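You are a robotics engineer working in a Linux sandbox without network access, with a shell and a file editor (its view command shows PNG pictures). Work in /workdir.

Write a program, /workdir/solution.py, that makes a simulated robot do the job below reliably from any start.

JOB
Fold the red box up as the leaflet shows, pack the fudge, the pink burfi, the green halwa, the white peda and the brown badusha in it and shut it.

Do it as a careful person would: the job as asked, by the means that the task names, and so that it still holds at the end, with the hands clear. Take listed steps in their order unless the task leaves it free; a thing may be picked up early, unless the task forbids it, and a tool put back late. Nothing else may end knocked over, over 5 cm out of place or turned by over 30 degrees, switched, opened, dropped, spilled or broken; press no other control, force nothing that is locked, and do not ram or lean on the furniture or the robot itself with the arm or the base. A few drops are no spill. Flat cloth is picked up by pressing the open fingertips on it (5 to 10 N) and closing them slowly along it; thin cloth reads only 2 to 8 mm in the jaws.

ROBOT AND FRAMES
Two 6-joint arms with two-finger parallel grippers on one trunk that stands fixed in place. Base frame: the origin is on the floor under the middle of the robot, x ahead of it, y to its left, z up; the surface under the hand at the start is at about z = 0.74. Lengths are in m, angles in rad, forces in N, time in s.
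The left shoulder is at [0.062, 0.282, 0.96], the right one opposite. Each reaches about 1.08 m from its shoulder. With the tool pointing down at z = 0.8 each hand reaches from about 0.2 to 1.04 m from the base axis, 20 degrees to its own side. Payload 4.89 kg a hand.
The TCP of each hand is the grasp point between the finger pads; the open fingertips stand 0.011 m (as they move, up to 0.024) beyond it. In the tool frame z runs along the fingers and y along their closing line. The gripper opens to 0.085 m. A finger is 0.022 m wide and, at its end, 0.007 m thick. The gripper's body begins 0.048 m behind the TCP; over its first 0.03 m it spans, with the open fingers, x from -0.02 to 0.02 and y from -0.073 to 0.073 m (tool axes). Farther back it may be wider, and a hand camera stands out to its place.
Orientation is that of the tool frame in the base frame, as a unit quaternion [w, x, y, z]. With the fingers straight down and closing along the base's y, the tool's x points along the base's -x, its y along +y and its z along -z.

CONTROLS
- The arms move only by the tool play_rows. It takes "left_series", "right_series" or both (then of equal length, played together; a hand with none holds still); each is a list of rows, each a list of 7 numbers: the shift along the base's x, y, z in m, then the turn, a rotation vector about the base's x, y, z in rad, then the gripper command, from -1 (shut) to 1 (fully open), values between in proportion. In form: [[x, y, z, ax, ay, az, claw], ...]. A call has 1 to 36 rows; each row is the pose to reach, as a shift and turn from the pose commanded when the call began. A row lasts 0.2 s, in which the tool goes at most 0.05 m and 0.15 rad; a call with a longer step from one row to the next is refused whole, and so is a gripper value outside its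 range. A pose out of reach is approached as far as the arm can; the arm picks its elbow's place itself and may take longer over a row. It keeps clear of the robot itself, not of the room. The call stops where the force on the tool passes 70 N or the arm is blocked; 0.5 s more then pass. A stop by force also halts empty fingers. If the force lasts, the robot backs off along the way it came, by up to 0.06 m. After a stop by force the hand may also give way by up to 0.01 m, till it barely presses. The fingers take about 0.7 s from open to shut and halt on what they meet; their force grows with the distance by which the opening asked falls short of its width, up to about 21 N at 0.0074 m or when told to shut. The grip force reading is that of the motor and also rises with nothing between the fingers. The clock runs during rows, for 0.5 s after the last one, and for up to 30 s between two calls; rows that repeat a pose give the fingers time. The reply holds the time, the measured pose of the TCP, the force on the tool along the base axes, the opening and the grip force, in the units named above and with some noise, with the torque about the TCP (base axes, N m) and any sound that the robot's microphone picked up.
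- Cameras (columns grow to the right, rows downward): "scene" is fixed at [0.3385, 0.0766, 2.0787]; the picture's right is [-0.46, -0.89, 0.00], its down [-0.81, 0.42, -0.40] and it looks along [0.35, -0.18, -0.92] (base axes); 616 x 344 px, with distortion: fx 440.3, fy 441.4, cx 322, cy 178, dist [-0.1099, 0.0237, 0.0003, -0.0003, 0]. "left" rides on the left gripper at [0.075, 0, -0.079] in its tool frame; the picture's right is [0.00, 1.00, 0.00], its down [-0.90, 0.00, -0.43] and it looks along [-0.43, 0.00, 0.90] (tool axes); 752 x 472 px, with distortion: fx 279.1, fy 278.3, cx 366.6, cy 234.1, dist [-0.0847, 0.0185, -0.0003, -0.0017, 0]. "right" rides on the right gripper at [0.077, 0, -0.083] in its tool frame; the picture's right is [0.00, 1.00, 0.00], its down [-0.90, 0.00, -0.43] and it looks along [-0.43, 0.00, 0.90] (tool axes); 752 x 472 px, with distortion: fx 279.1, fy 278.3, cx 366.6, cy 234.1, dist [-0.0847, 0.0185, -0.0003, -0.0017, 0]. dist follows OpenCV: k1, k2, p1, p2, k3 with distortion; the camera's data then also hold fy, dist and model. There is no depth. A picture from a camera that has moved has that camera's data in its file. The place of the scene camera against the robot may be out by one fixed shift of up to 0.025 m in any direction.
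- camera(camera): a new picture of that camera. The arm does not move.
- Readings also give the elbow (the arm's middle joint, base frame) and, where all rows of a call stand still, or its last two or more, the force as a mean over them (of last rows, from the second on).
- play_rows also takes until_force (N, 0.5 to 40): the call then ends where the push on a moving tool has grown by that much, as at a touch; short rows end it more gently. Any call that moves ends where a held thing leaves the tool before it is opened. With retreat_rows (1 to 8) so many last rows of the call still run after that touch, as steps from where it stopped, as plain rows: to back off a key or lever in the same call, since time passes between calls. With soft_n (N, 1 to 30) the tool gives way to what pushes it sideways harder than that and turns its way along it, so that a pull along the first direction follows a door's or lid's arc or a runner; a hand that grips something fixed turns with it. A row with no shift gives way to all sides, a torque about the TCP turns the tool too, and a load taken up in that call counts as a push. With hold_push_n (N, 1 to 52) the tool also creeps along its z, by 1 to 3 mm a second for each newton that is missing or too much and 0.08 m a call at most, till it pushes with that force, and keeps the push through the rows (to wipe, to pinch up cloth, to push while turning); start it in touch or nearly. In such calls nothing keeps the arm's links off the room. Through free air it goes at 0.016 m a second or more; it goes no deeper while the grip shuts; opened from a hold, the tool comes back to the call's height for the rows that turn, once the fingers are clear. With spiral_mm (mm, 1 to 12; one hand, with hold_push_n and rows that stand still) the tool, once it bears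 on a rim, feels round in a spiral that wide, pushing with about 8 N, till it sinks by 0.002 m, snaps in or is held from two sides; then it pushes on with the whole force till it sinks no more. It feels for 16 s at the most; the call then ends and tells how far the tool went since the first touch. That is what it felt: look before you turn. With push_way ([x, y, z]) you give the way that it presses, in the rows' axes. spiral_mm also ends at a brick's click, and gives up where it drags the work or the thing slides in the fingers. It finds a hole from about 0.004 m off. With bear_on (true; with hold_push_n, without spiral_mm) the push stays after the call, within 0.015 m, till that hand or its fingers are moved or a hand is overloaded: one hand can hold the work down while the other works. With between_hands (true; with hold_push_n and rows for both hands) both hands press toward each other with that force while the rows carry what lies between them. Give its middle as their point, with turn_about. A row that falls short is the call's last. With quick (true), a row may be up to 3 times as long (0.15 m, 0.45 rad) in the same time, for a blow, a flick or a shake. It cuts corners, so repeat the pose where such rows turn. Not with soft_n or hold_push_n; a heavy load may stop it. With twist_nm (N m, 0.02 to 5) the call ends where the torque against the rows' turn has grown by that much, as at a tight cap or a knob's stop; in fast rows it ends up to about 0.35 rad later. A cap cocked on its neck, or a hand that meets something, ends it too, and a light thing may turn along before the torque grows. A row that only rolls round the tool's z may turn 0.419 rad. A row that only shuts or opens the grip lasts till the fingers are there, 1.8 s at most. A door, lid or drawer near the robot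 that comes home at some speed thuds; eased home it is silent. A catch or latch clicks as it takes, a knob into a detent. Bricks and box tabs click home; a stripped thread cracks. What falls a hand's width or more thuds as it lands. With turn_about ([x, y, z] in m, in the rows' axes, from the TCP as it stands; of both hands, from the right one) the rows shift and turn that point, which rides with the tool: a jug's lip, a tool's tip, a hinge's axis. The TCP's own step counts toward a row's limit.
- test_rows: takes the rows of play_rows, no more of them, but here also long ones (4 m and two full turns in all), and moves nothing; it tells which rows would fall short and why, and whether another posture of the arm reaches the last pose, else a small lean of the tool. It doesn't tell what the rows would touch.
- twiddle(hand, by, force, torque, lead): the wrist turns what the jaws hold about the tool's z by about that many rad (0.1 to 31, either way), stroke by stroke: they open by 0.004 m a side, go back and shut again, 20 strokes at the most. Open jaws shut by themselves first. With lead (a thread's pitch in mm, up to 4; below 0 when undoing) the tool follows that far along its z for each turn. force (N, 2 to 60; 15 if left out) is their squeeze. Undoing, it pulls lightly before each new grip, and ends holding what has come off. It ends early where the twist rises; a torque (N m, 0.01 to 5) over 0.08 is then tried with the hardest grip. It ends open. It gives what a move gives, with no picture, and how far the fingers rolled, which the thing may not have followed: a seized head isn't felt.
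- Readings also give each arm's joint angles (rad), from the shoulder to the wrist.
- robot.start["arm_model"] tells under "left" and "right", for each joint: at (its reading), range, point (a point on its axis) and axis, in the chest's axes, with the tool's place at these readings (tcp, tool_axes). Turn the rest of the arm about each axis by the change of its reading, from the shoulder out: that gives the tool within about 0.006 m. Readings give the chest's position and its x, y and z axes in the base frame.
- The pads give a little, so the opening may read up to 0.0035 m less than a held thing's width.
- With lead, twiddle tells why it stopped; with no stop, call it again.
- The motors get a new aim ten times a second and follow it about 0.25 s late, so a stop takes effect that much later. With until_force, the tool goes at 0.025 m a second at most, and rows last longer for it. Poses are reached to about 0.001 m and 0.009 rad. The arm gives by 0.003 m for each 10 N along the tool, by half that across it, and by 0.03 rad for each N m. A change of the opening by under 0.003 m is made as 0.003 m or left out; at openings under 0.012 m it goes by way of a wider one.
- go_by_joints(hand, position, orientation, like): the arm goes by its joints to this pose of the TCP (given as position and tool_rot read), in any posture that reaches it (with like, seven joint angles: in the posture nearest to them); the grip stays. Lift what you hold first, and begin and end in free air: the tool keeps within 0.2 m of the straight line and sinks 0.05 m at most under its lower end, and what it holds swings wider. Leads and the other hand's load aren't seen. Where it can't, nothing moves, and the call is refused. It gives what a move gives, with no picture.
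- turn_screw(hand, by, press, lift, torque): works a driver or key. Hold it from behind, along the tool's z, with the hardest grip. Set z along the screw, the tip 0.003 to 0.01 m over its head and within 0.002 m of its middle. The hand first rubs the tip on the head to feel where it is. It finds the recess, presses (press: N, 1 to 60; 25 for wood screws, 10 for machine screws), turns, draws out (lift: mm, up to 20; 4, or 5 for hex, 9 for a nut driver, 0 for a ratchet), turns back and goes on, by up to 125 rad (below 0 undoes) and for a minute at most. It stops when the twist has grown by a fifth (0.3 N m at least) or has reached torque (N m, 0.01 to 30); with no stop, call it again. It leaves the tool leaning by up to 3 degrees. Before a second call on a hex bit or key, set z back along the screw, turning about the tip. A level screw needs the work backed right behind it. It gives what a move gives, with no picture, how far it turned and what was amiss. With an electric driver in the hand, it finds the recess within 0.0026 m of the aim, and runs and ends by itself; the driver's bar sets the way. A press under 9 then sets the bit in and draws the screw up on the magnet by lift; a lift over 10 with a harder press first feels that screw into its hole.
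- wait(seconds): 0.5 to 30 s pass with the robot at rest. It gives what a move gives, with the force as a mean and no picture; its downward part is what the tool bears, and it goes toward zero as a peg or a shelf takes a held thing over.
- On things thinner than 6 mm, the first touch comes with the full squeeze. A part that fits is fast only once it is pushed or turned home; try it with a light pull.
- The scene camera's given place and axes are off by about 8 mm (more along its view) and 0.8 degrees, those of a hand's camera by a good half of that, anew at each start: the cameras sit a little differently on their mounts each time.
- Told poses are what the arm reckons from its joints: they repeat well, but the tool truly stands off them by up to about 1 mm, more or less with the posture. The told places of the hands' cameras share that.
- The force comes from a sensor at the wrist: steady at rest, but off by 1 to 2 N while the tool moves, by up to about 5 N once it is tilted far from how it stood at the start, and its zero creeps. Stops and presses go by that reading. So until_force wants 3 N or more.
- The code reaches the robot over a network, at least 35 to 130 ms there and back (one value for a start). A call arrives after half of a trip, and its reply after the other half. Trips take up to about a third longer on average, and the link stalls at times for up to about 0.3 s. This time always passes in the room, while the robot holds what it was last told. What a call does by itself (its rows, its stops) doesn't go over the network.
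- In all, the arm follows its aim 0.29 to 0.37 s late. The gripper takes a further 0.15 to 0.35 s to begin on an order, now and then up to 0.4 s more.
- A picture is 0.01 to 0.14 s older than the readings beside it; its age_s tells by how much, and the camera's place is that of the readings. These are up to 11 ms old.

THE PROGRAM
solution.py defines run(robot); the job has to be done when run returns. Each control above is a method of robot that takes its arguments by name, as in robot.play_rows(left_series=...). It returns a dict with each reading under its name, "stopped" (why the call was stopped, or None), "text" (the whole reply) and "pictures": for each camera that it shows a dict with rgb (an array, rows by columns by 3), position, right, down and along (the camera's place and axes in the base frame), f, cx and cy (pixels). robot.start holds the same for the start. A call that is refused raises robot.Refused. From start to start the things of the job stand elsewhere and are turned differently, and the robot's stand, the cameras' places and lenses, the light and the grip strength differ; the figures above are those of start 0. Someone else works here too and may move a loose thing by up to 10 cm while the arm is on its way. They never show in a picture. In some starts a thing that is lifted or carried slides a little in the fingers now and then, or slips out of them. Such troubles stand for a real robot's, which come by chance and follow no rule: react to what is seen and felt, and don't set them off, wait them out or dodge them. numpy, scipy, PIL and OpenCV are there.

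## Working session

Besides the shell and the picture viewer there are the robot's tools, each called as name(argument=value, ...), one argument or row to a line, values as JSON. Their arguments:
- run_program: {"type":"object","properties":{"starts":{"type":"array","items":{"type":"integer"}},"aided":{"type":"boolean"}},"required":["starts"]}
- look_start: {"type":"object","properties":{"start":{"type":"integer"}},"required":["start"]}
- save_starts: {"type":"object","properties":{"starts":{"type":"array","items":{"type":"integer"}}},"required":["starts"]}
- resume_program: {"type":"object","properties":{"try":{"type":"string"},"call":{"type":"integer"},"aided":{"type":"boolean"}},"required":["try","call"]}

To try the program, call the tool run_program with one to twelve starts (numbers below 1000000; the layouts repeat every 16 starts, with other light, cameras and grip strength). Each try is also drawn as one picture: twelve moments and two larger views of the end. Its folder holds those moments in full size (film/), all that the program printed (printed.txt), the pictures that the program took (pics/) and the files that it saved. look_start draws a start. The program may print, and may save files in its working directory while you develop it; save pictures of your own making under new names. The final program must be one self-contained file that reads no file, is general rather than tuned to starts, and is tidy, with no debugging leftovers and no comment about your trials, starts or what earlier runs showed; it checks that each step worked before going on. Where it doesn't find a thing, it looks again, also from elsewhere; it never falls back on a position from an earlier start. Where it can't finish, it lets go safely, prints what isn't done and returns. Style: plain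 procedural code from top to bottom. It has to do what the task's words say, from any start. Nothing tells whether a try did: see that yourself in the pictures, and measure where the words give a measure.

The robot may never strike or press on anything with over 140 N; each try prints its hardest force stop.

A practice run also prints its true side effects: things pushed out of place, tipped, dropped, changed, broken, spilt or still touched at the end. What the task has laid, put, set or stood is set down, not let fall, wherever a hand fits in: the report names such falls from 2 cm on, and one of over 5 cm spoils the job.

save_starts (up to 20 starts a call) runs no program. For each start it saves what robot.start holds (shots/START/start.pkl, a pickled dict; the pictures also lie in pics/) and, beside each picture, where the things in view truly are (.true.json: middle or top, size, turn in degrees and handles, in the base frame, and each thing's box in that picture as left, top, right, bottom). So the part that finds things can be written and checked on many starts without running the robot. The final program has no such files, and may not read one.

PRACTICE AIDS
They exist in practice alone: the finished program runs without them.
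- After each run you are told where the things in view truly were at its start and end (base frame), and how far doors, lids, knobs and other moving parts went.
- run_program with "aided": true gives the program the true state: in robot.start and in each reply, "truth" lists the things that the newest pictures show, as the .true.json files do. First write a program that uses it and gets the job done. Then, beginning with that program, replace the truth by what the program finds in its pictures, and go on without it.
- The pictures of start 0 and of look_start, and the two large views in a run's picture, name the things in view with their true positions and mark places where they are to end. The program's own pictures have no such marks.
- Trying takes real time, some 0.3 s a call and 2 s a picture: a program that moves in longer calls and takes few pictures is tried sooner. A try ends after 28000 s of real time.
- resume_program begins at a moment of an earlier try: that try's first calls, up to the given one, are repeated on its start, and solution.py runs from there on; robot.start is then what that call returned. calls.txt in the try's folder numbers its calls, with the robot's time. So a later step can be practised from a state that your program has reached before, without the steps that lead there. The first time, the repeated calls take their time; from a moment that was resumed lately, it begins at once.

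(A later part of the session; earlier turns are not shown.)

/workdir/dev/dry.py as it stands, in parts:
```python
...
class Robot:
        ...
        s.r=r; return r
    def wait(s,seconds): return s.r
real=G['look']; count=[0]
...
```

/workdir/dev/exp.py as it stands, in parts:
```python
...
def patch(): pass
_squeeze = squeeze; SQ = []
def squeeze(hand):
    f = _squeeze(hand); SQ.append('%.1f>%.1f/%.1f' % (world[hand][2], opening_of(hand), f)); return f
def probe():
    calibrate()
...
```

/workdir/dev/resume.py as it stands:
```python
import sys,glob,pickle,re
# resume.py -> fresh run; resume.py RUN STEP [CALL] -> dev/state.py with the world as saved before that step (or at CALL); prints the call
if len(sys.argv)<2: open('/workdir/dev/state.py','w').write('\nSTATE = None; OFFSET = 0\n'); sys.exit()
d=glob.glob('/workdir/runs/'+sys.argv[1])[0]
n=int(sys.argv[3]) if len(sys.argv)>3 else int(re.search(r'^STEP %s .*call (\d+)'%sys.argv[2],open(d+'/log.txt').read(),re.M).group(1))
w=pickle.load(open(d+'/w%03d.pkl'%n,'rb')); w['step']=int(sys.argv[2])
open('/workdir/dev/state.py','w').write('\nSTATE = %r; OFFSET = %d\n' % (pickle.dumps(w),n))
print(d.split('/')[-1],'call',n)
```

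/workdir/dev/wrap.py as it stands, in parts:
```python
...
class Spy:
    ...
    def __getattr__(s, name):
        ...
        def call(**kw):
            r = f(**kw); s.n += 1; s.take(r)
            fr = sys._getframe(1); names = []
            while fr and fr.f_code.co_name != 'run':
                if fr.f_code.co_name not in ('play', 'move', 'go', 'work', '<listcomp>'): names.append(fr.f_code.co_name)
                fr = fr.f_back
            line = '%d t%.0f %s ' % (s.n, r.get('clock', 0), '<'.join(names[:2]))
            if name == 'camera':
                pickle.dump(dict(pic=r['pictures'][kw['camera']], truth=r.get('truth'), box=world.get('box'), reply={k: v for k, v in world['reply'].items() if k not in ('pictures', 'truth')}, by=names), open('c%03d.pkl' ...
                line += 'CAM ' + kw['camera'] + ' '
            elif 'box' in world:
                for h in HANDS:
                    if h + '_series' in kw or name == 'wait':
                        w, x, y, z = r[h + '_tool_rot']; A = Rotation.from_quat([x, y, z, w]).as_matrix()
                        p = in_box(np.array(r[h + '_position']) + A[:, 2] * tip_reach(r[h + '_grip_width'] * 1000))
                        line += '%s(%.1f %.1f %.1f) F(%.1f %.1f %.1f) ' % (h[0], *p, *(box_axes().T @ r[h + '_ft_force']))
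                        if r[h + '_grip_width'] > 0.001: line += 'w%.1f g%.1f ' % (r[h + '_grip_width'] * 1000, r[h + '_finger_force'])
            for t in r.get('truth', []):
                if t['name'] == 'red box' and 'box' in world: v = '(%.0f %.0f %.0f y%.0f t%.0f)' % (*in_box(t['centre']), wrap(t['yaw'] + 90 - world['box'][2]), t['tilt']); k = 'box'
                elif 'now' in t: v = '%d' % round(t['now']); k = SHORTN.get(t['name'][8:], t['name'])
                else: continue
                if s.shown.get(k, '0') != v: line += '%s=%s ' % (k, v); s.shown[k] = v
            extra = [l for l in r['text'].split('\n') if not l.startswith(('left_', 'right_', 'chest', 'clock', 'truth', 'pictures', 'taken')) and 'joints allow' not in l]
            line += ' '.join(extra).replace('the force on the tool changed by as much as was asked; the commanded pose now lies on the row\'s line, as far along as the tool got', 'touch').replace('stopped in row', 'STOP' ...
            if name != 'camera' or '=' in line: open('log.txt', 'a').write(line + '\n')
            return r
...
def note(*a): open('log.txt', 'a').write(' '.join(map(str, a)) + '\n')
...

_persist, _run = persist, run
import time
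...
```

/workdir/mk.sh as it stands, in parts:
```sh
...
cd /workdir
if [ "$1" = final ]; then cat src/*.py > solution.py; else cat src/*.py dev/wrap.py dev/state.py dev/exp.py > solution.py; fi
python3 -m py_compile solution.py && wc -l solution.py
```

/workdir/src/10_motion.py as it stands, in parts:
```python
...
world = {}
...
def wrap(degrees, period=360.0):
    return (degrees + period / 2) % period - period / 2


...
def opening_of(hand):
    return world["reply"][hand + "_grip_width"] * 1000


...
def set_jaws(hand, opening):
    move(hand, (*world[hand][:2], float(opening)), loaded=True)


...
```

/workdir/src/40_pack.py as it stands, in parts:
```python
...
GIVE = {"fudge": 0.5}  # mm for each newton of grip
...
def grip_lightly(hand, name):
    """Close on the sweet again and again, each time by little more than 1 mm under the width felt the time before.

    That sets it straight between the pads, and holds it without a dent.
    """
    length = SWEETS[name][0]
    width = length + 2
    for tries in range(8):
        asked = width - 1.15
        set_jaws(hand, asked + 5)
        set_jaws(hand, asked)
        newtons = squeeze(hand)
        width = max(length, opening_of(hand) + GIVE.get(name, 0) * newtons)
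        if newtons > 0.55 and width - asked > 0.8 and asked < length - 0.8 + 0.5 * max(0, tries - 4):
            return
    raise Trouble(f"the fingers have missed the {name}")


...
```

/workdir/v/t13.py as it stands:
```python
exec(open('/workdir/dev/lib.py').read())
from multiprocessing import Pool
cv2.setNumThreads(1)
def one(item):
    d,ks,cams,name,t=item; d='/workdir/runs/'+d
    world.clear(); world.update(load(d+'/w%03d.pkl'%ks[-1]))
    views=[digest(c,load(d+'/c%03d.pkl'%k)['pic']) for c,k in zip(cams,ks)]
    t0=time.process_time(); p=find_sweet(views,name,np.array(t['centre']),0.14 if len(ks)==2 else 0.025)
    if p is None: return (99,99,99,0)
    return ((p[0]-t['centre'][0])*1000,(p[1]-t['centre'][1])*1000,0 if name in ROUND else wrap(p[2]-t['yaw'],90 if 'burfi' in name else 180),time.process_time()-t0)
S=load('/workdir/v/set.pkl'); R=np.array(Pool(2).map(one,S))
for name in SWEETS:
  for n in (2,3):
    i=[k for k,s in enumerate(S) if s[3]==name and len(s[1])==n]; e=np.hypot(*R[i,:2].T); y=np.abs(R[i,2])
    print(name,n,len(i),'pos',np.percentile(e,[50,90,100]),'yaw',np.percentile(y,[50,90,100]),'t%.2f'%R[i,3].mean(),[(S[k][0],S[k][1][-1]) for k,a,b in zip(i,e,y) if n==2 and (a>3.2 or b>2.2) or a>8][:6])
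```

```bash
cd /workdir && python3 - <<'E'
s=open('src/40_pack.py').read()
s=s.replace("set_jaws(hand, asked + 5)\n","set_jaws(hand, asked + 5 + 0.3 * tries)\n")
s=s.replace("""        if newtons > 0.55 and width - asked > 0.8 and asked < length - 0.8 + 0.5 * max(0, tries - 4):
""","""        straight = asked < length - 0.8 + 0.25 * max(0, tries - 3)
        if straight and newtons > (0.55 if name in GIVE else 1.8):
""").replace("for tries in range(8):","for tries in range(10):")
open('src/40_pack.py','w').write(s)
s=open('dev/wrap.py').read()
s=s.replace("if name != 'camera' or '=' in line:","if name == 'play_rows' or '=' in line:")
s=s.replace("_persist, _run = persist, run","""_squeeze = squeeze
def squeeze(hand):
    f = _squeeze(hand); note('  SQ %.1f>%.1f/%.1f' % (world[hand][2], opening_of(hand), f)); return f
_persist, _run = persist, run""")
open('dev/wrap.py','w').write(s)
E
printf '\nLAST = 99\ndef patch(): pass\n' > dev/exp.py; sed -i 's/def wait(s,seconds): return s.r/def wait(s,seconds): s.n+=1; return s.r/' dev/dry.py; python3 dev/dry.py 1; python3 dev/resume.py && ./mk.sh
```

```text
The box is folded, packed and shut.
419 calls 2535 rows 3 checks tripped
1527 solution.py
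```

run_program(
  starts=[19,21,22,23,24,25],
  aided=true,
)

```text
start 19: the program ran to its end; ended at 902 s after 570 calls; force stops 0; side effects: none; picture: runs/054_start19/film.png
truly, at the start (base frame, m): red box middle [0.792, -0.128, 0.741], turned -160.0 degrees; fudge middle [0.74, 0.254, 0.755], turned -111.0 degrees; red box inside top [0.793, -0.13, 0.743], turned -160.0 degrees; pink burfi middle [0.794, 0.237, 0.754], turned -118.0 degrees; green halwa middle [0.843, 0.208, 0.754], turned -112.0 degrees; white peda middle [0.896, 0.191, 0.753], turned -114.0 degrees; brown badusha middle [0.945, 0.163, 0.754], turned -114.0 degrees; red box right side middle [0.696, -0.163, 0.741], turned to -0.0 degrees (shut 90.0, open 0.0); red box right front ear middle [0.659, -0.062, 0.741], turned to -0.0 degrees (shut 90.0, open 0.0); red box right back ear middle [0.733, -0.263, 0.741], turned to 0.0 degrees (shut 90.0, open 0.0); red box front wall middle [0.755, -0.027, 0.741], turned to -0.0 degrees (shut 90.0, open 0.0); red box wall top middle [0.745, 0.0, 0.741], turned to -0.0 degrees (shut 90.0, open 0.0); red box back wall middle [0.829, -0.229, 0.741], turned to -0.0 degrees (shut 90.0, open 0.0); red box inner wall middle [0.735, 0.027, 0.741], turned to 0.0 degrees (shut 90.0, open 0.0); red box right lid wing middle [0.779, -0.359, 0.741], turned to 0.0 degrees (shut 90.0, open 0.0); steel sweet tray middle [0.845, 0.211, 0.745], turned -114.0 degrees
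truly, at the end (base frame, m): red box inside top [0.752, -0.048, 0.743], turned 180.0 degrees; red box wall top middle [0.752, 0.033, 0.793], turned to 89.4 degrees (shut 90.0, open 0.0); red box front wall middle [0.752, 0.036, 0.767], turned to 89.4 degrees (shut 90.0, open 0.0); red box back wall middle [0.752, -0.129, 0.767], turned to 87.6 degrees (shut 90.0, open 0.0); steel sweet tray middle [0.845, 0.211, 0.745], turned -114.0 degrees; red box inner wall middle [0.752, 0.029, 0.767], turned to 89.8 degrees (shut 90.0, open 0.0); red box lid flap middle [0.752, 0.024, 0.767], turned to 85.6 degrees (shut 90.0, open 0.0); red box right front ear middle [0.705, 0.033, 0.767], turned to 89.6 degrees (shut 90.0, open 0.0); red box lid middle [0.752, -0.053, 0.79], turned to 94.1 degrees (shut 90.0, open 0.0); red box left lid wing middle [0.824, -0.051, 0.77], turned to 89.6 degrees (shut 90.0, open 0.0); red box left side middle [0.829, -0.046, 0.767], turned to 89.5 degrees (shut 90.0, open 0.0); red box right lid wing middle [0.68, -0.05, 0.77], turned to 89.3 degrees (shut 90.0, open 0.0); red box right side middle [0.675, -0.046, 0.767], turned to 89.7 degrees (shut 90.0, open 0.0)
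truly, parts that move: red box right side turns from 90 (shut) to 0 (open) degrees: -0 at the start, -0 to 147.4 on the way, 89.7 at the end; red box right front ear turns from 90 (shut) to 0 (open) degrees: -0 at the start, -27.6 to 153.7 on the way, 89.6 at the end; red box right back ear turns from 90 (shut) to 0 (open) degrees: 0 at the start, -27.5 to 172 on the way, 89.5 at the end; red box front wall turns from 90 (shut) to 0 (open) degrees: -0 at the start, -0.1 to 90.7 on the way, 89.4 at the end; red box wall top turns from 90 (shut) to 0 (open) degrees: -0 at the start, -0.1 to 90.8 on the way, 89.4 at the end; red box back wall turns from 90 (shut) to 0 (open) degrees: -0 at the start, -0.6 to 90.5 on the way, 87.6 at the end; red box inner wall turns from 90 (shut) to 0 (open) degrees: 0 at the start, 0 to 130.7 on the way, 89.8 at the end; red box right lid wing turns from 90 (shut) to 0 (open) degrees: 0 at the start, 0 to 172 on the way, 89.3 at the end
The box is folded, packed and shut.

start 21: the program ran to its end; ended at 835 s after 535 calls; force stops 0; side effects: none; picture: runs/054_start21/film.png
truly, at the start (base frame, m): red box middle [0.708, -0.151, 0.741], turned 166.0 degrees; fudge middle [0.99, 0.059, 0.755], turned 69.0 degrees; red box inside top [0.708, -0.152, 0.743], turned 166.0 degrees; pink burfi middle [0.936, 0.077, 0.754], turned 62.0 degrees; green halwa middle [0.887, 0.105, 0.754], turned 68.0 degrees; white peda middle [0.834, 0.122, 0.753], turned 66.0 degrees; brown badusha middle [0.785, 0.15, 0.754], turned 66.0 degrees; red box right back ear middle [0.584, -0.23, 0.741], turned to 0.0 degrees (shut 90.0, open 0.0); red box right lid wing middle [0.568, -0.335, 0.741], turned to 0.0 degrees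 (shut 90.0, open 0.0); red box back wall middle [0.683, -0.255, 0.741], turned to -0.0 degrees (shut 90.0, open 0.0); red box right side middle [0.609, -0.126, 0.741], turned to -0.0 degrees (shut 90.0, open 0.0); red box lid middle [0.658, -0.354, 0.741], turned to 0.0 degrees (shut 90.0, open 0.0); red box right front ear middle [0.635, -0.022, 0.741], turned to -0.0 degrees (shut 90.0, open 0.0); red box lid flap middle [0.635, -0.448, 0.741], turned to 0.0 degrees (shut 90.0, open 0.0); red box inner wall middle [0.747, 0.009, 0.741], turned to 0.0 degrees (shut 90.0, open 0.0); red box left lid wing middle [0.747, -0.379, 0.741], turned to 0.0 degrees (shut 90.0, open 0.0)
truly, at the end (base frame, m): red box inside top [0.716, -0.048, 0.743], turned 179.0 degrees; red box wall top middle [0.717, 0.032, 0.793], turned to 89.3 degrees (shut 90.0, open 0.0); red box back wall middle [0.715, -0.129, 0.767], turned to 87.6 degrees (shut 90.0, open 0.0); red box front wall middle [0.717, 0.035, 0.767], turned to 89.4 degrees (shut 90.0, open 0.0); red box inner wall middle [0.717, 0.028, 0.767], turned to 89.9 degrees (shut 90.0, open 0.0); red box lid flap middle [0.717, 0.024, 0.767], turned to 85.6 degrees (shut 90.0, open 0.0); steel sweet tray middle [0.885, 0.103, 0.745], turned 66.0 degrees; red box lid middle [0.716, -0.054, 0.79], turned to 94.1 degrees (shut 90.0, open 0.0); red box right front ear middle [0.669, 0.032, 0.767], turned to 89.6 degrees (shut 90.0, open 0.0); leaflet middle [1.034, -0.284, 0.873], turned -95.0 degrees; red box left lid wing middle [0.788, -0.052, 0.77], turned to 89.3 degrees (shut 90.0, open 0.0); red box left side middle [0.792, -0.047, 0.767], turned to 89.6 degrees (shut 90.0, open 0.0); red box right lid wing middle [0.643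, -0.05, 0.77], turned to 89.2 degrees (shut 90.0, open 0.0); red box right side middle [0.639, -0.046, 0.767], turned to 89.8 degrees (shut 90.0, open 0.0)
truly, parts that move: red box right back ear turns from 90 (shut) to 0 (open) degrees: 0 at the start, -27.3 to 172 on the way, 89.5 at the end; red box right lid wing turns from 90 (shut) to 0 (open) degrees: 0 at the start, 0 to 172 on the way, 89.2 at the end; red box back wall turns from 90 (shut) to 0 (open) degrees: -0 at the start, -0.7 to 90.5 on the way, 87.6 at the end; red box right side turns from 90 (shut) to 0 (open) degrees: -0 at the start, -0 to 147.5 on the way, 89.8 at the end; red box lid turns from 90 (shut) to 0 (open) degrees: 0 at the start, 0 to 94.1 on the way, 94.1 at the end; red box right front ear turns from 90 (shut) to 0 (open) degrees: -0 at the start, -27.3 to 153.7 on the way, 89.6 at the end; red box lid flap turns from 90 (shut) to 0 (open) degrees: 0 at the start, 0 to 105.1 on the way, 85.6 at the end; red box inner wall turns from 90 (shut) to 0 (open) degrees: 0 at the start, 0 to 131.4 on the way, 89.9 at the end
The box is folded, packed and shut.

start 22: the program ran to its end; ended at 902 s after 579 calls; force stops 0; side effects: none; picture: runs/054_start22/film.png
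truly, at the start (base frame, m): red box middle [0.841, -0.171, 0.741], turned 146.0 degrees; fudge middle [0.851, 0.185, 0.755], turned -42.0 degrees; red box inside top [0.84, -0.172, 0.743], turned 146.0 degrees; pink burfi middle [0.886, 0.229, 0.754], turned -49.0 degrees; green halwa middle [0.93, 0.264, 0.754], turned -43.0 degrees; white peda middle [0.965, 0.308, 0.753], turned -45.0 degrees; brown badusha middle [1.009, 0.343, 0.754], turned -45.0 degrees; red box right back ear middle [0.697, -0.203, 0.741], turned to 0.0 degrees (shut 90.0, open 0.0); red box right lid wing middle [0.647, -0.296, 0.741], turned to 0.0 degrees (shut 90.0, open 0.0); red box right side middle [0.756, -0.114, 0.741], turned to -0.0 degrees (shut 90.0, open 0.0); red box back wall middle [0.782, -0.26, 0.741], turned to -0.0 degrees (shut 90.0, open 0.0); red box lid middle [0.725, -0.345, 0.741], turned to 0.0 degrees (shut 90.0, open 0.0); red box right front ear middle [0.816, -0.025, 0.741], turned to -0.0 degrees (shut 90.0, open 0.0); red box lid flap middle [0.671, -0.426, 0.741], turned to 0.0 degrees (shut 90.0, open 0.0); red box front wall middle [0.901, -0.082, 0.741], turned to -0.0 degrees (shut 90.0, open 0.0); red box left back ear middle [0.867, -0.316, 0.741], turned to 0.0 degrees (shut 90.0, open 0.0)
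truly, at the end (base frame, m): red box inside top [0.706, -0.05, 0.743], turned 178.0 degrees; red box wall top middle [0.709, 0.03, 0.792], turned to 92.1 degrees (shut 90.0, open 0.0); red box back wall middle [0.703, -0.131, 0.767], turned to 87.6 degrees (shut 90.0, open 0.0); red box front wall middle [0.709, 0.034, 0.767], turned to 89.4 degrees (shut 90.0, open 0.0); red box inner wall middle [0.709, 0.027, 0.767], turned to 87.1 degrees (shut 90.0, open 0.0); red box lid flap middle [0.709, 0.022, 0.766], turned to 85.4 degrees (shut 90.0, open 0.0); red box lid middle [0.706, -0.055, 0.79], turned to 94.3 degrees (shut 90.0, open 0.0); steel sweet tray middle [0.928, 0.267, 0.745], turned -45.0 degrees; red box left lid wing middle [0.778, -0.055, 0.77], turned to 89.3 degrees (shut 90.0, open 0.0); red box left side middle [0.783, -0.051, 0.767], turned to 89.9 degrees (shut 90.0, open 0.0); red box right lid wing middle [0.634, -0.05, 0.77], turned to 89.1 degrees (shut 90.0, open 0.0); red box right side middle [0.63, -0.045, 0.767], turned to 89.7 degrees (shut 90.0, open 0.0)
truly, parts that move: red box right back ear turns from 90 (shut) to 0 (open) degrees: 0 at the start, -28.2 to 172 on the way, 89.5 at the end; red box right lid wing turns from 90 (shut) to 0 (open) degrees: 0 at the start, 0 to 172 on the way, 89.1 at the end; red box right side turns from 90 (shut) to 0 (open) degrees: -0 at the start, -0 to 147.8 on the way, 89.7 at the end; red box back wall turns from 90 (shut) to 0 (open) degrees: -0 at the start, -0.6 to 90.5 on the way, 87.6 at the end; red box lid turns from 90 (shut) to 0 (open) degrees: 0 at the start, -2 to 94.3 on the way, 94.3 at the end; red box right front ear turns from 90 (shut) to 0 (open) degrees: -0 at the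 start, -28.3 to 153.7 on the way, 89.6 at the end; red box lid flap turns from 90 (shut) to 0 (open) degrees: 0 at the start, 0 to 103.2 on the way, 85.4 at the end; red box front wall turns from 90 (shut) to 0 (open) degrees: -0 at the start, -0.1 to 90.7 on the way, 89.4 at the end
The box is folded, packed and shut.

start 23: the program ran to its end; ended at 905 s after 582 calls; force stops 0; side effects: none; picture: runs/054_start23/film.png
truly, at the start (base frame, m): red box middle [0.783, -0.029, 0.741], turned 170.0 degrees; fudge middle [0.848, 0.254, 0.755], turned -67.0 degrees; red box inside top [0.783, -0.03, 0.743], turned 170.0 degrees; pink burfi middle [0.898, 0.279, 0.754], turned -74.0 degrees; green halwa middle [0.953, 0.293, 0.754], turned -68.0 degrees; white peda middle [1.004, 0.318, 0.753], turned -70.0 degrees; brown badusha middle [1.058, 0.331, 0.754], turned -70.0 degrees; red box right lid wing middle [0.657, -0.223, 0.741], turned to 0.0 degrees (shut 90.0, open 0.0); red box right back ear middle [0.664, -0.117, 0.741], turned to 0.0 degrees (shut 90.0, open 0.0); red box lid middle [0.748, -0.235, 0.741], turned to 0.0 degrees (shut 90.0, open 0.0); red box back wall middle [0.765, -0.134, 0.741], turned to -0.0 degrees (shut 90.0, open 0.0); red box lid flap middle [0.731, -0.331, 0.741], turned to 0.0 degrees (shut 90.0, open 0.0); red box right side middle [0.682, -0.011, 0.741], turned to -0.0 degrees (shut 90.0, open 0.0); red box left lid wing middle [0.837, -0.254, 0.741], turned to 0.0 degrees (shut 90.0, open 0.0); red box left back ear middle [0.865, -0.151, 0.741], turned to 0.0 degrees (shut 90.0, open 0.0); red box left side middle [0.884, -0.046, 0.741], turned to -0.0 degrees (shut 90.0, open 0.0)
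truly, at the end (base frame, m): red box middle [0.797, -0.046, 0.741], turned -178.0 degrees; red box inside top [0.797, -0.048, 0.743], turned -178.0 degrees; red box wall top middle [0.794, 0.032, 0.793], turned to 89.3 degrees (shut 90.0, open 0.0); red box front wall middle [0.794, 0.036, 0.767], turned to 89.4 degrees (shut 90.0, open 0.0); red box inner wall middle [0.794, 0.028, 0.767], turned to 89.9 degrees (shut 90.0, open 0.0); red box right back ear middle [0.752, -0.127, 0.767], turned to 89.4 degrees (shut 90.0, open 0.0); red box lid flap middle [0.794, 0.024, 0.766], turned to 85.4 degrees (shut 90.0, open 0.0); red box back wall middle [0.8, -0.129, 0.767], turned to 87.6 degrees (shut 90.0, open 0.0); red box lid middle [0.797, -0.053, 0.79], turned to 94.3 degrees (shut 90.0, open 0.0); red box right lid wing middle [0.725, -0.054, 0.77], turned to 89.0 degrees (shut 90.0, open 0.0); red box right side middle [0.72, -0.049, 0.767], turned to 89.6 degrees (shut 90.0, open 0.0); red box left lid wing middle [0.869, -0.048, 0.77], turned to 89.3 degrees (shut 90.0, open 0.0); red box left side middle [0.874, -0.043, 0.767], turned to 89.6 degrees (shut 90.0, open 0.0); steel sweet tray middle [0.953, 0.296, 0.745], turned -70.0 degrees
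truly, parts that move: red box right lid wing turns from 90 (shut) to 0 (open) degrees: 0 at the start, 0 to 172 on the way, 89 at the end; red box right back ear turns from 90 (shut) to 0 (open) degrees: 0 at the start, -27.8 to 172 on the way, 89.4 at the end; red box lid turns from 90 (shut) to 0 (open) degrees: 0 at the start, -0.8 to 94.3 on the way, 94.3 at the end; red box back wall turns from 90 (shut) to 0 (open) degrees: -0 at the start, -0.6 to 90.5 on the way, 87.6 at the end; red box lid flap turns from 90 (shut) to 0 (open) degrees: 0 at the start, 0 to 107.9 on the way, 85.4 at the end; red box right side turns from 90 (shut) to 0 (open) degrees: -0 at the start, -0 to 147.5 on the way, 89.6 at the end; red box left lid wing turns from 90 (shut) to 0 (open) degrees: 0 at the start, 0 to 172 on the way, 89.3 at the end; red box left back ear turns from 90 (shut) to 0 (open) degrees: 0 at the start, -23 to 172 on the way, 91.1 at the end
The box is folded, packed and shut.

start 24: the program ran to its end; ended at 852 s after 540 calls; force stops 0; side effects: none; picture: runs/054_start24/film.png
truly, at the start (base frame, m): red box middle [0.656, -0.122, 0.741], turned 161.0 degrees; fudge middle [0.68, 0.396, 0.755], turned -152.0 degrees; red box inside top [0.656, -0.123, 0.743], turned 161.0 degrees; pink burfi middle [0.709, 0.347, 0.754], turned -159.0 degrees; green halwa middle [0.727, 0.294, 0.754], turned -153.0 degrees; white peda middle [0.755, 0.245, 0.753], turned -155.0 degrees; brown badusha middle [0.773, 0.192, 0.754], turned -155.0 degrees; red box front wall middle [0.692, -0.021, 0.741], turned to -0.0 degrees (shut 90.0, open 0.0); red box right side middle [0.56, -0.088, 0.741], turned to -0.0 degrees (shut 90.0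, open 0.0); red box right front ear middle [0.596, 0.013, 0.741], turned to -0.0 degrees (shut 90.0, open 0.0); red box wall top middle [0.702, 0.007, 0.741], turned to -0.0 degrees (shut 90.0, open 0.0); red box inner wall middle [0.711, 0.033, 0.741], turned to 0.0 degrees (shut 90.0, open 0.0); red box left side middle [0.753, -0.156, 0.741], turned to -0.0 degrees (shut 90.0, open 0.0); red box back wall middle [0.621, -0.223, 0.741], turned to -0.0 degrees (shut 90.0, open 0.0); red box left front ear middle [0.788, -0.054, 0.741], turned to -0.0 degrees (shut 90.0, open 0.0); red box right back ear middle [0.525, -0.189, 0.741], turned to 0.0 degrees (shut 90.0, open 0.0)
truly, at the end (base frame, m): red box middle [0.666, -0.046, 0.741], turned -178.0 degrees; red box inside top [0.666, -0.047, 0.743], turned -178.0 degrees; red box wall top middle [0.664, 0.033, 0.792], turned to 90.8 degrees (shut 90.0, open 0.0); red box left back ear middle [0.716, -0.123, 0.767], turned to 89.4 degrees (shut 90.0, open 0.0); red box back wall middle [0.668, -0.128, 0.767], turned to 87.6 degrees (shut 90.0, open 0.0); red box front wall middle [0.663, 0.036, 0.767], turned to 89.4 degrees (shut 90.0, open 0.0); red box lid middle [0.666, -0.053, 0.79], turned to 94.0 degrees (shut 90.0, open 0.0); steel sweet tray middle [0.73, 0.294, 0.745], turned -155.0 degrees; red box inner wall middle [0.664, 0.029, 0.767], turned to 88.4 degrees (shut 90.0, open 0.0); red box lid flap middle [0.664, 0.025, 0.767], turned to 85.8 degrees (shut 90.0, open 0.0); red box left lid wing middle [0.738, -0.048, 0.771], turned to 88.9 degrees (shut 90.0, open 0.0); red box left side middle [0.742, -0.043, 0.767], turned to 89.5 degrees (shut 90.0, open 0.0); red box right lid wing middle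 [0.594, -0.052, 0.771], turned to 89.0 degrees (shut 90.0, open 0.0); red box right side middle [0.589, -0.048, 0.767], turned to 89.6 degrees (shut 90.0, open 0.0)
truly, parts that move: red box front wall turns from 90 (shut) to 0 (open) degrees: -0 at the start, -0.2 to 90.7 on the way, 89.4 at the end; red box right side turns from 90 (shut) to 0 (open) degrees: -0 at the start, -0 to 146.8 on the way, 89.6 at the end; red box right front ear turns from 90 (shut) to 0 (open) degrees: -0 at the start, -25 to 154.5 on the way, 89.6 at the end; red box wall top turns from 90 (shut) to 0 (open) degrees: -0 at the start, -0.1 to 92.2 on the way, 90.8 at the end; red box inner wall turns from 90 (shut) to 0 (open) degrees: 0 at the start, 0 to 132.3 on the way, 88.4 at the end; red box left side turns from 90 (shut) to 0 (open) degrees: -0 at the start, -0 to 145.8 on the way, 89.5 at the end; red box back wall turns from 90 (shut) to 0 (open) degrees: -0 at the start, -0.4 to 90.5 on the way, 87.6 at the end; red box left front ear turns from 90 (shut) to 0 (open) degrees: -0 at the start, -23 to 154.5 on the way, 89.6 at the end
The box is folded, packed and shut.

start 25: the program ran to its end; ended at 869 s after 571 calls; force stops 0; side effects: none; picture: runs/054_start25/film.png
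truly, at the start (base frame, m): red box middle [0.672, -0.302, 0.741], turned 148.0 degrees; fudge middle [0.781, 0.204, 0.755], turned -123.0 degrees; red box inside top [0.671, -0.303, 0.743], turned 148.0 degrees; pink burfi middle [0.83, 0.176, 0.754], turned -130.0 degrees; green halwa middle [0.872, 0.139, 0.754], turned -124.0 degrees; white peda middle [0.921, 0.111, 0.753], turned -126.0 degrees; brown badusha middle [0.963, 0.073, 0.754], turned -126.0 degrees; red box back wall middle [0.614, -0.392, 0.741], turned to -0.0 degrees (shut 90.0, open 0.0); red box left side middle [0.758, -0.356, 0.741], turned to -0.0 degrees (shut 90.0, open 0.0); red box left back ear middle [0.7, -0.446, 0.741], turned to 0.0 degrees (shut 90.0, open 0.0); red box right side middle [0.585, -0.247, 0.741], turned to -0.0 degrees (shut 90.0, open 0.0); red box right back ear middle [0.528, -0.337, 0.741], turned to 0.0 degrees (shut 90.0, open 0.0); red box front wall middle [0.729, -0.211, 0.741], turned to -0.0 degrees (shut 90.0, open 0.0); red box lid middle [0.559, -0.478, 0.741], turned to 0.0 degrees (shut 90.0, open 0.0); red box left front ear middle [0.815, -0.265, 0.741], turned to -0.0 degrees (shut 90.0, open 0.0); red box wall top middle [0.745, -0.187, 0.741], turned to -0.0 degrees (shut 90.0, open 0.0)
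truly, at the end (base frame, m): red box inside top [0.654, -0.051, 0.743], turned 175.0 degrees; red box left back ear middle [0.696, -0.132, 0.767], turned to 89.5 degrees (shut 90.0, open 0.0); red box wall top middle [0.66, 0.029, 0.793], turned to 89.0 degrees (shut 90.0, open 0.0); steel sweet tray middle [0.875, 0.141, 0.745], turned -126.0 degrees; red box back wall middle [0.647, -0.132, 0.767], turned to 87.6 degrees (shut 90.0, open 0.0); red box lid middle [0.653, -0.057, 0.79], turned to 94.0 degrees (shut 90.0, open 0.0); red box front wall middle [0.66, 0.032, 0.767], turned to 89.4 degrees (shut 90.0, open 0.0); red box inner wall middle [0.66, 0.025, 0.767], turned to 90.2 degrees (shut 90.0, open 0.0); red box lid flap middle [0.659, 0.02, 0.767], turned to 85.7 degrees (shut 90.0, open 0.0); red box left lid wing middle [0.725, -0.06, 0.771], turned to 89.2 degrees (shut 90.0, open 0.0); red box left side middle [0.73, -0.056, 0.767], turned to 89.5 degrees (shut 90.0, open 0.0); leaflet middle [1.068, -0.27, 0.873], turned -90.0 degrees; red box right lid wing middle [0.581, -0.048, 0.771], turned to 89.1 degrees (shut 90.0, open 0.0); red box right side middle [0.577, -0.044, 0.767], turned to 89.8 degrees (shut 90.0, open 0.0)
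truly, parts that move: red box back wall turns from 90 (shut) to 0 (open) degrees: -0 at the start, -1.2 to 90.5 on the way, 87.6 at the end; red box left side turns from 90 (shut) to 0 (open) degrees: -0 at the start, -0 to 146.1 on the way, 89.5 at the end; red box left back ear turns from 90 (shut) to 0 (open) degrees: 0 at the start, -23.8 to 172 on the way, 89.5 at the end; red box right side turns from 90 (shut) to 0 (open) degrees: -0 at the start, -0 to 147.5 on the way, 89.8 at the end; red box right back ear turns from 90 (shut) to 0 (open) degrees: 0 at the start, -27.4 to 172 on the way, 89.5 at the end; red box front wall turns from 90 (shut) to 0 (open) degrees: -0 at the start, -0.2 to 90.7 on the way, 89.4 at the end; red box lid turns from 90 (shut) to 0 (open) degrees: 0 at the start, -2.7 to 94 on the way, 94 at the end; red box left front ear turns from 90 (shut) to 0 (open) degrees: -0 at the start, -23.8 to 154 on the way, 89.6 at the end
The box is folded, packed and shut.
```

```bash
cd /workdir && ./lg s 054 | grep -v heard
```

```text
== /workdir/runs/054_start19
The box is folded, packed and shut.
== /workdir/runs/054_start21
The box is folded, packed and shut.
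== /workdir/runs/054_start22
470 t742 stand_back<stand_back l(-317.8 207.0 235.3) F(0.8 0.2 0.0) w50.8 g0.0 r(300.8 -39.9 239.7) F(0.3 -0.4 0.4) left hand out of reach, approached as far as the arm can: row 8 (row 8: joint 3 at i
The box is folded, packed and shut.
== /workdir/runs/054_start23
473 t745 stand_back<stand_back l(-340.8 170.9 202.9) F(-0.7 0.6 0.3) w50.8 g0.1 r(302.1 -39.4 239.5) F(0.5 0.9 1.3) left hand out of reach, approached as far as the arm can: row 7 (row 7: joint 3 at i
The box is folded, packed and shut.
== /workdir/runs/054_start24
The box is folded, packed and shut.
== /workdir/runs/054_start25
The box is folded, packed and shut.
```

```bash
cd /workdir; cp -r src v/src_054; for s in 22 23; do awk '/^STEP 21/,/^STEP 22/' runs/054_start$s/log.txt | grep -vE "SQ|set_jaws" | cut -c1-150 | head -14; done; for d in runs/054_*; do echo $d; awk '/^STEP 18/,/^STEP 23/' $d/log.txt | grep -E "SWEET|SQ" | tr -d '\n' | sed 's/  SQ//g; s/SWEET/\n/g' | awk 'NR>1' | sed 's/at(-[0-9][0-9][0-9][^)]*)//' | paste - - | cut -c1-210; done
```

```text
STEP 21 pack_sweet white peda call 466 cpu 40
467 t740 hover_over<pack_sweet l(-318.3 208.0 61.9) F(0.4 0.1 -0.1) w50.8 g0.1 
  SWEET white peda NONE 
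470 t742 stand_back<stand_back l(-317.8 207.0 235.3) F(0.8 0.2 0.0) w50.8 g0.0 r(300.8 -39.9 239.7) F(0.3 -0.4 0.4) left hand out of reach, approached
471 t744 stand_back<stand_back l(-225.0 84.7 356.0) F(-0.0 0.6 0.4) r(217.2 42.1 355.5) F(-0.3 -0.1 0.4) 
  SWEET  peda err(1.7 1.8 y0) at(-369 245 13 t0) 
475 t746 park<hover_over r(300.3 -40.5 239.7) F(0.4 0.2 0.2) 
476 t749 hover_over<pack_sweet l(-370.9 246.5 61.7) F(0.7 0.8 0.2) w50.8 g0.0 
  SWEET  peda err(-0.3 -0.2 y0) at(-369 245 13 t0) 
479 t751 pack_sweet<persist l(-368.4 243.7 61.9) F(0.3 0.0 0.7) w50.8 g0.0 
480 t754 pack_sweet<persist l(-368.9 244.3 9.6) F(0.9 0.0 0.9) w50.8 g0.0 
506 t788 pack_sweet<persist l(1.2 -42.7 72.2) F(0.3 0.7 -0.1) w38.8 g3.7 
  LOOK n335 s0.073 err(0.9 -0.0 y0.3) WT 84/92 IW 96/87 
513 t794 set_down<pack_sweet l(1.7 -42.4 32.3) F(-0.1 0.8 -0.4) w38.8 g3.8 box=(1 -0 1 y0 t0) 
STEP 21 pack_sweet white peda call 469 cpu 40
470 t743 hover_over<pack_sweet l(-340.9 172.0 62.4) F(-0.6 0.4 0.7) w50.8 g0.0 
  SWEET white peda NONE 
473 t745 stand_back<stand_back l(-340.8 170.9 202.9) F(-0.7 0.6 0.3) w50.8 g0.1 r(302.1 -39.4 239.5) F(0.5 0.9 1.3) left hand out of reach, approached
474 t748 stand_back<stand_back l(-219.2 10.1 355.4) F(-0.7 0.4 0.1) r(218.5 -65.7 355.8) F(0.4 1.3 0.8) 
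  SWEET  peda err(1.7 -0.5 y0) at(-360 219 13 t0) 
478 t750 park<hover_over r(300.7 -39.7 239.5) F(0.5 0.9 1.2) 
479 t753 hover_over<pack_sweet l(-359.5 221.3 62.1) F(-1.3 0.6 0.9) w51.2 g0.0 
  SWEET  peda err(-1.8 0.5 y0) at(-360 219 13 t0) 
482 t754 pack_sweet<persist l(-360.9 217.9 61.7) F(-1.2 0.7 0.9) w51.2 g0.1 
483 t757 pack_sweet<persist l(-360.7 217.4 10.7) F(-1.2 0.7 0.8) w51.2 g0.1 
509 t792 pack_sweet<persist l(1.9 -42.0 71.7) F(-1.3 1.0 0.3) w38.8 g3.2 
  LOOK n612 s0.066 err(1.7 -0.3 y-0.1) 
516 t798 set_down<pack_sweet l(2.2 -41.8 32.2) F(-1.0 0.6 0.6) w38.8 g3.0 box=(2 -0 1 y-0 t0) 
runs/054_start19
 fudge err(-0.4 0.5 y0)   56.9>57.2/0.1 56.1>56.4/0.1 55.3>55.6/0.5 54.9>55.6/0.6 54.9>55.6/0.3  	 fudge err(-1.0 0.0 y0) at(2 -2 14 t0)   
 burfi err(-0.6 -0.4 y0)   36.9>36.8/0.0 35.6>36.0/0.4 34.9>36.0/2.6 34.9>36.0/2.6  	 burfi err(-0.0 -0.0 y0) at(53 0 13 t0)   
 halwa err(-0.5 -0.3 y0)   47.2>47.6/0.0 46.5>46.8/0.2 45.7>46.0/0.2 45.2>46.0/3.0 45.2>46.0/2.9  	 halwa err(-0.0 1.0 y-0) at(-47 -0 13 t0)   
  peda err(0.2 -0.3 y0)   39.2>39.6/0.1 38.5>38.8/0.0 37.7>38.8/2.4 37.7>38.8/3.2 37.7>38.8/3.0 37.7>38.8/3.3  	  peda err(-0.5 0.5 y0) at(2 -43 12 t0)   
 dusha err(0.0 -0.2 y0)    	 dusha err(-0.0 0.0 y0)   46.4>46.4/0.1 45.2>45.6/0.2 44.5>45.6/2.6 44.5>45.6/2.4  
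 dusha err(-1.0 0.1 y0) at(2 42 13 t0) 	
runs/054_start21
 fudge err(-1.1 0.0 y-0)   56.9>56.8/0.1 55.7>56.0/0.7 55.2>55.2/1.0 55.2>55.2/0.9  	 fudge err(-1.0 0.0 y0) at(1 -1 14 t0)   
 burfi err(-0.2 -1.2 y-1)   36.9>37.2/0.0 36.0>36.1/0.1 35.0>36.1/2.2 35.0>36.1/1.9  	 burfi err(0.0 -0.0 y-1) at(51 0 13 t0)   
 halwa err(-0.5 -1.3 y-1)    	 halwa err(-0.1 -0.4 y0)   47.2>47.6/0.0 46.5>46.8/0.0 45.7>45.9/0.4 45.2>45.9/3.1 45.2>45.9/3.2  
 halwa err(-0.0 1.1 y-0) at(-46 0 13 t0)   	  peda err(-1.6 -0.2 y0)   39.2>39.5/0.1 38.4>38.9/0.1 37.8>38.4/2.2 37.2>38.4/3.4 37.2>38.4/3.1  
  peda err(-0.2 -0.2 y0) at(3 -42 12 t0)   	 dusha err(-0.0 0.0 y0)    
 dusha err(-1.0 0.0 y0)   46.4>45.9/0.1 44.8>45.6/0.9 44.5>45.6/3.2 44.5>45.6/3.2  	 dusha err(-1.1 -1.0 y0) at(1 44 13 t0) 
runs/054_start22
 fudge err(-0.8 -1.0 y0)   56.9>57.1/0.1 56.0>55.9/0.0 54.9>55.3/1.1 54.9>55.3/0.9  	 fudge err(-2.0 0.1 y0) at(1 -0 14 t0)   
 burfi err(-0.3 -1.0 y0)   36.9>37.2/0.0 36.0>36.4/0.1 35.2>36.0/1.9 34.9>36.0/3.4 34.9>36.0/3.2  	 burfi err(-1.0 1.0 y0) at(53 1 13 t0)   
 halwa err(-0.6 -1.9 y1)   47.2>47.6/0.1 46.5>46.7/0.1 45.5>46.1/1.0 45.2>46.1/2.9 45.2>46.1/2.6  	 halwa err(-0.1 1.0 y0) at(-45 0 13 t0)   
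 white peda NONE   	  peda err(1.7 1.8 y0)    
  peda err(-0.3 -0.2 y0)   39.2>38.8/0.0 37.7>38.8/2.2 37.7>38.8/3.5 37.7>38.8/4.0 37.7>38.8/3.7 37.7>38.8/3.5  	  peda err(-0.5 0.1 y0) at(2 -42 12 t0)   
 dusha err(-1.0 -0.2 y0)   46.4>46.4/0.0 45.2>45.6/0.8 44.5>45.6/3.1 44.5>45.6/2.8  	 dusha err(-1.0 -0.0 y0) at(1 43 13 t0) 
runs/054_start23
 fudge err(-0.8 0.3 y0)   56.9>56.8/0.1 55.7>56.0/0.4 55.0>55.2/1.2 55.0>55.2/1.0  	 fudge err(-1.8 -0.1 y0) at(1 -2 14 t0)   
 burfi err(-0.2 0.4 y0)   36.9>37.2/0.0 36.0>36.4/0.0 35.2>36.0/2.0 34.9>36.0/2.9 34.9>36.0/2.7  	 burfi err(0.4 -0.1 y3) at(53 -1 13 t0)   
 halwa err(-0.7 -0.4 y-1)   47.2>47.6/0.1 46.5>46.8/0.0 45.7>46.4/1.2 45.2>46.4/2.8 45.2>46.0/2.7  	 halwa err(-0.0 2.0 y0) at(-46 -0 13 t0)   
 white peda NONE   	  peda err(1.7 -0.5 y0)    
  peda err(-1.8 0.5 y0)   39.2>39.2/0.1 38.0>38.8/2.0 37.7>38.8/2.9 37.7>38.8/3.2 37.7>38.8/3.0 37.7>38.8/3.2  	  peda err(-1.1 0.6 y0) at(2 -41 12 t0)   
 dusha err(-0.9 1.0 y0)   46.4>46.4/0.1 45.2>45.6/0.4 44.5>45.6/2.5 44.5>45.6/2.2  	 dusha err(-2.0 0.0 y0) at(3 43 13 t0) 
runs/054_start24
 fudge err(-0.4 0.7 y-0)   56.9>56.9/0.0 55.8>56.2/0.7 55.4>56.2/0.2 55.2>55.4/0.9 55.2>55.4/1.0  	 fudge err(-1.9 -0.0 y-0) at(1 -1 14 t0)   
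 burfi err(0.0 0.2 y-1)   36.9>37.1/0.1 36.0>36.3/0.0 35.1>35.9/2.1 35.1>35.9/2.1  	 burfi err(-1.0 -0.0 y-0) at(51 1 13 t0)   
 halwa err(-1.2 0.9 y-0)   47.2>47.6/0.1 46.5>46.8/0.0 45.7>46.0/0.5 45.2>46.0/3.1 45.2>46.0/3.1  	 halwa err(-1.0 1.0 y-0) at(-46 0 13 t0)   
 white peda NONE   	  peda err(0.6 -0.2 y0)    
  peda err(0.1 0.8 y0)   39.2>39.4/0.0 38.2>38.6/1.8 37.5>38.6/3.4 37.5>38.6/3.4  	  peda err(-0.4 0.9 y0) at(2 -42 12 t0)   
 dusha err(0.0 0.0 y0)    	 dusha err(-0.0 -0.0 y0)   46.4>46.4/0.1 45.2>45.6/1.1 44.5>45.6/2.9 44.5>45.6/3.2  
 dusha err(-1.0 0.1 y0) at(2 42 13 t0) 	
runs/054_start25
 fudge err(-1.5 1.2 y0)   56.9>57.8/0.0 56.7>56.4/0.1 55.3>55.4/0.5 54.9>55.1/1.5 54.9>55.1/1.5  	 fudge err(-1.8 -0.7 y0) at(1 1 14 t0)   
 burfi err(-0.8 1.1 y0)    	 burfi err(-0.7 1.4 y-1)   36.9>37.3/0.1 36.1>36.3/1.3 35.1>36.3/2.7 35.1>36.0/2.2  
 burfi err(0.0 2.2 y0) at(54 -0 13 t0)   	 halwa err(-0.3 0.8 y0)    
 halwa err(-0.8 -0.1 y1)   47.2>47.5/0.1 46.4>46.9/0.1 45.8>45.9/0.4 45.2>45.9/3.3 45.2>45.9/3.1  	 halwa err(-0.1 1.8 y0) at(-46 -0 13 t0)   
  peda err(-1.0 -0.4 y0)   39.2>39.6/0.0 38.5>38.9/0.4 37.8>38.9/2.5 37.8>38.9/3.8 37.8>38.9/3.6 37.8>38.9/3.9  	  peda err(-0.4 -1.0 y0) at(2 -42 12 t0)   
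 dusha err(-1.0 1.0 y0)   46.4>46.5/0.0 45.4>45.5/1.1 44.4>45.5/2.8 44.4>45.5/3.1  	 dusha err(-1.0 0.0 y0) at(2 43 13 t0) 
```

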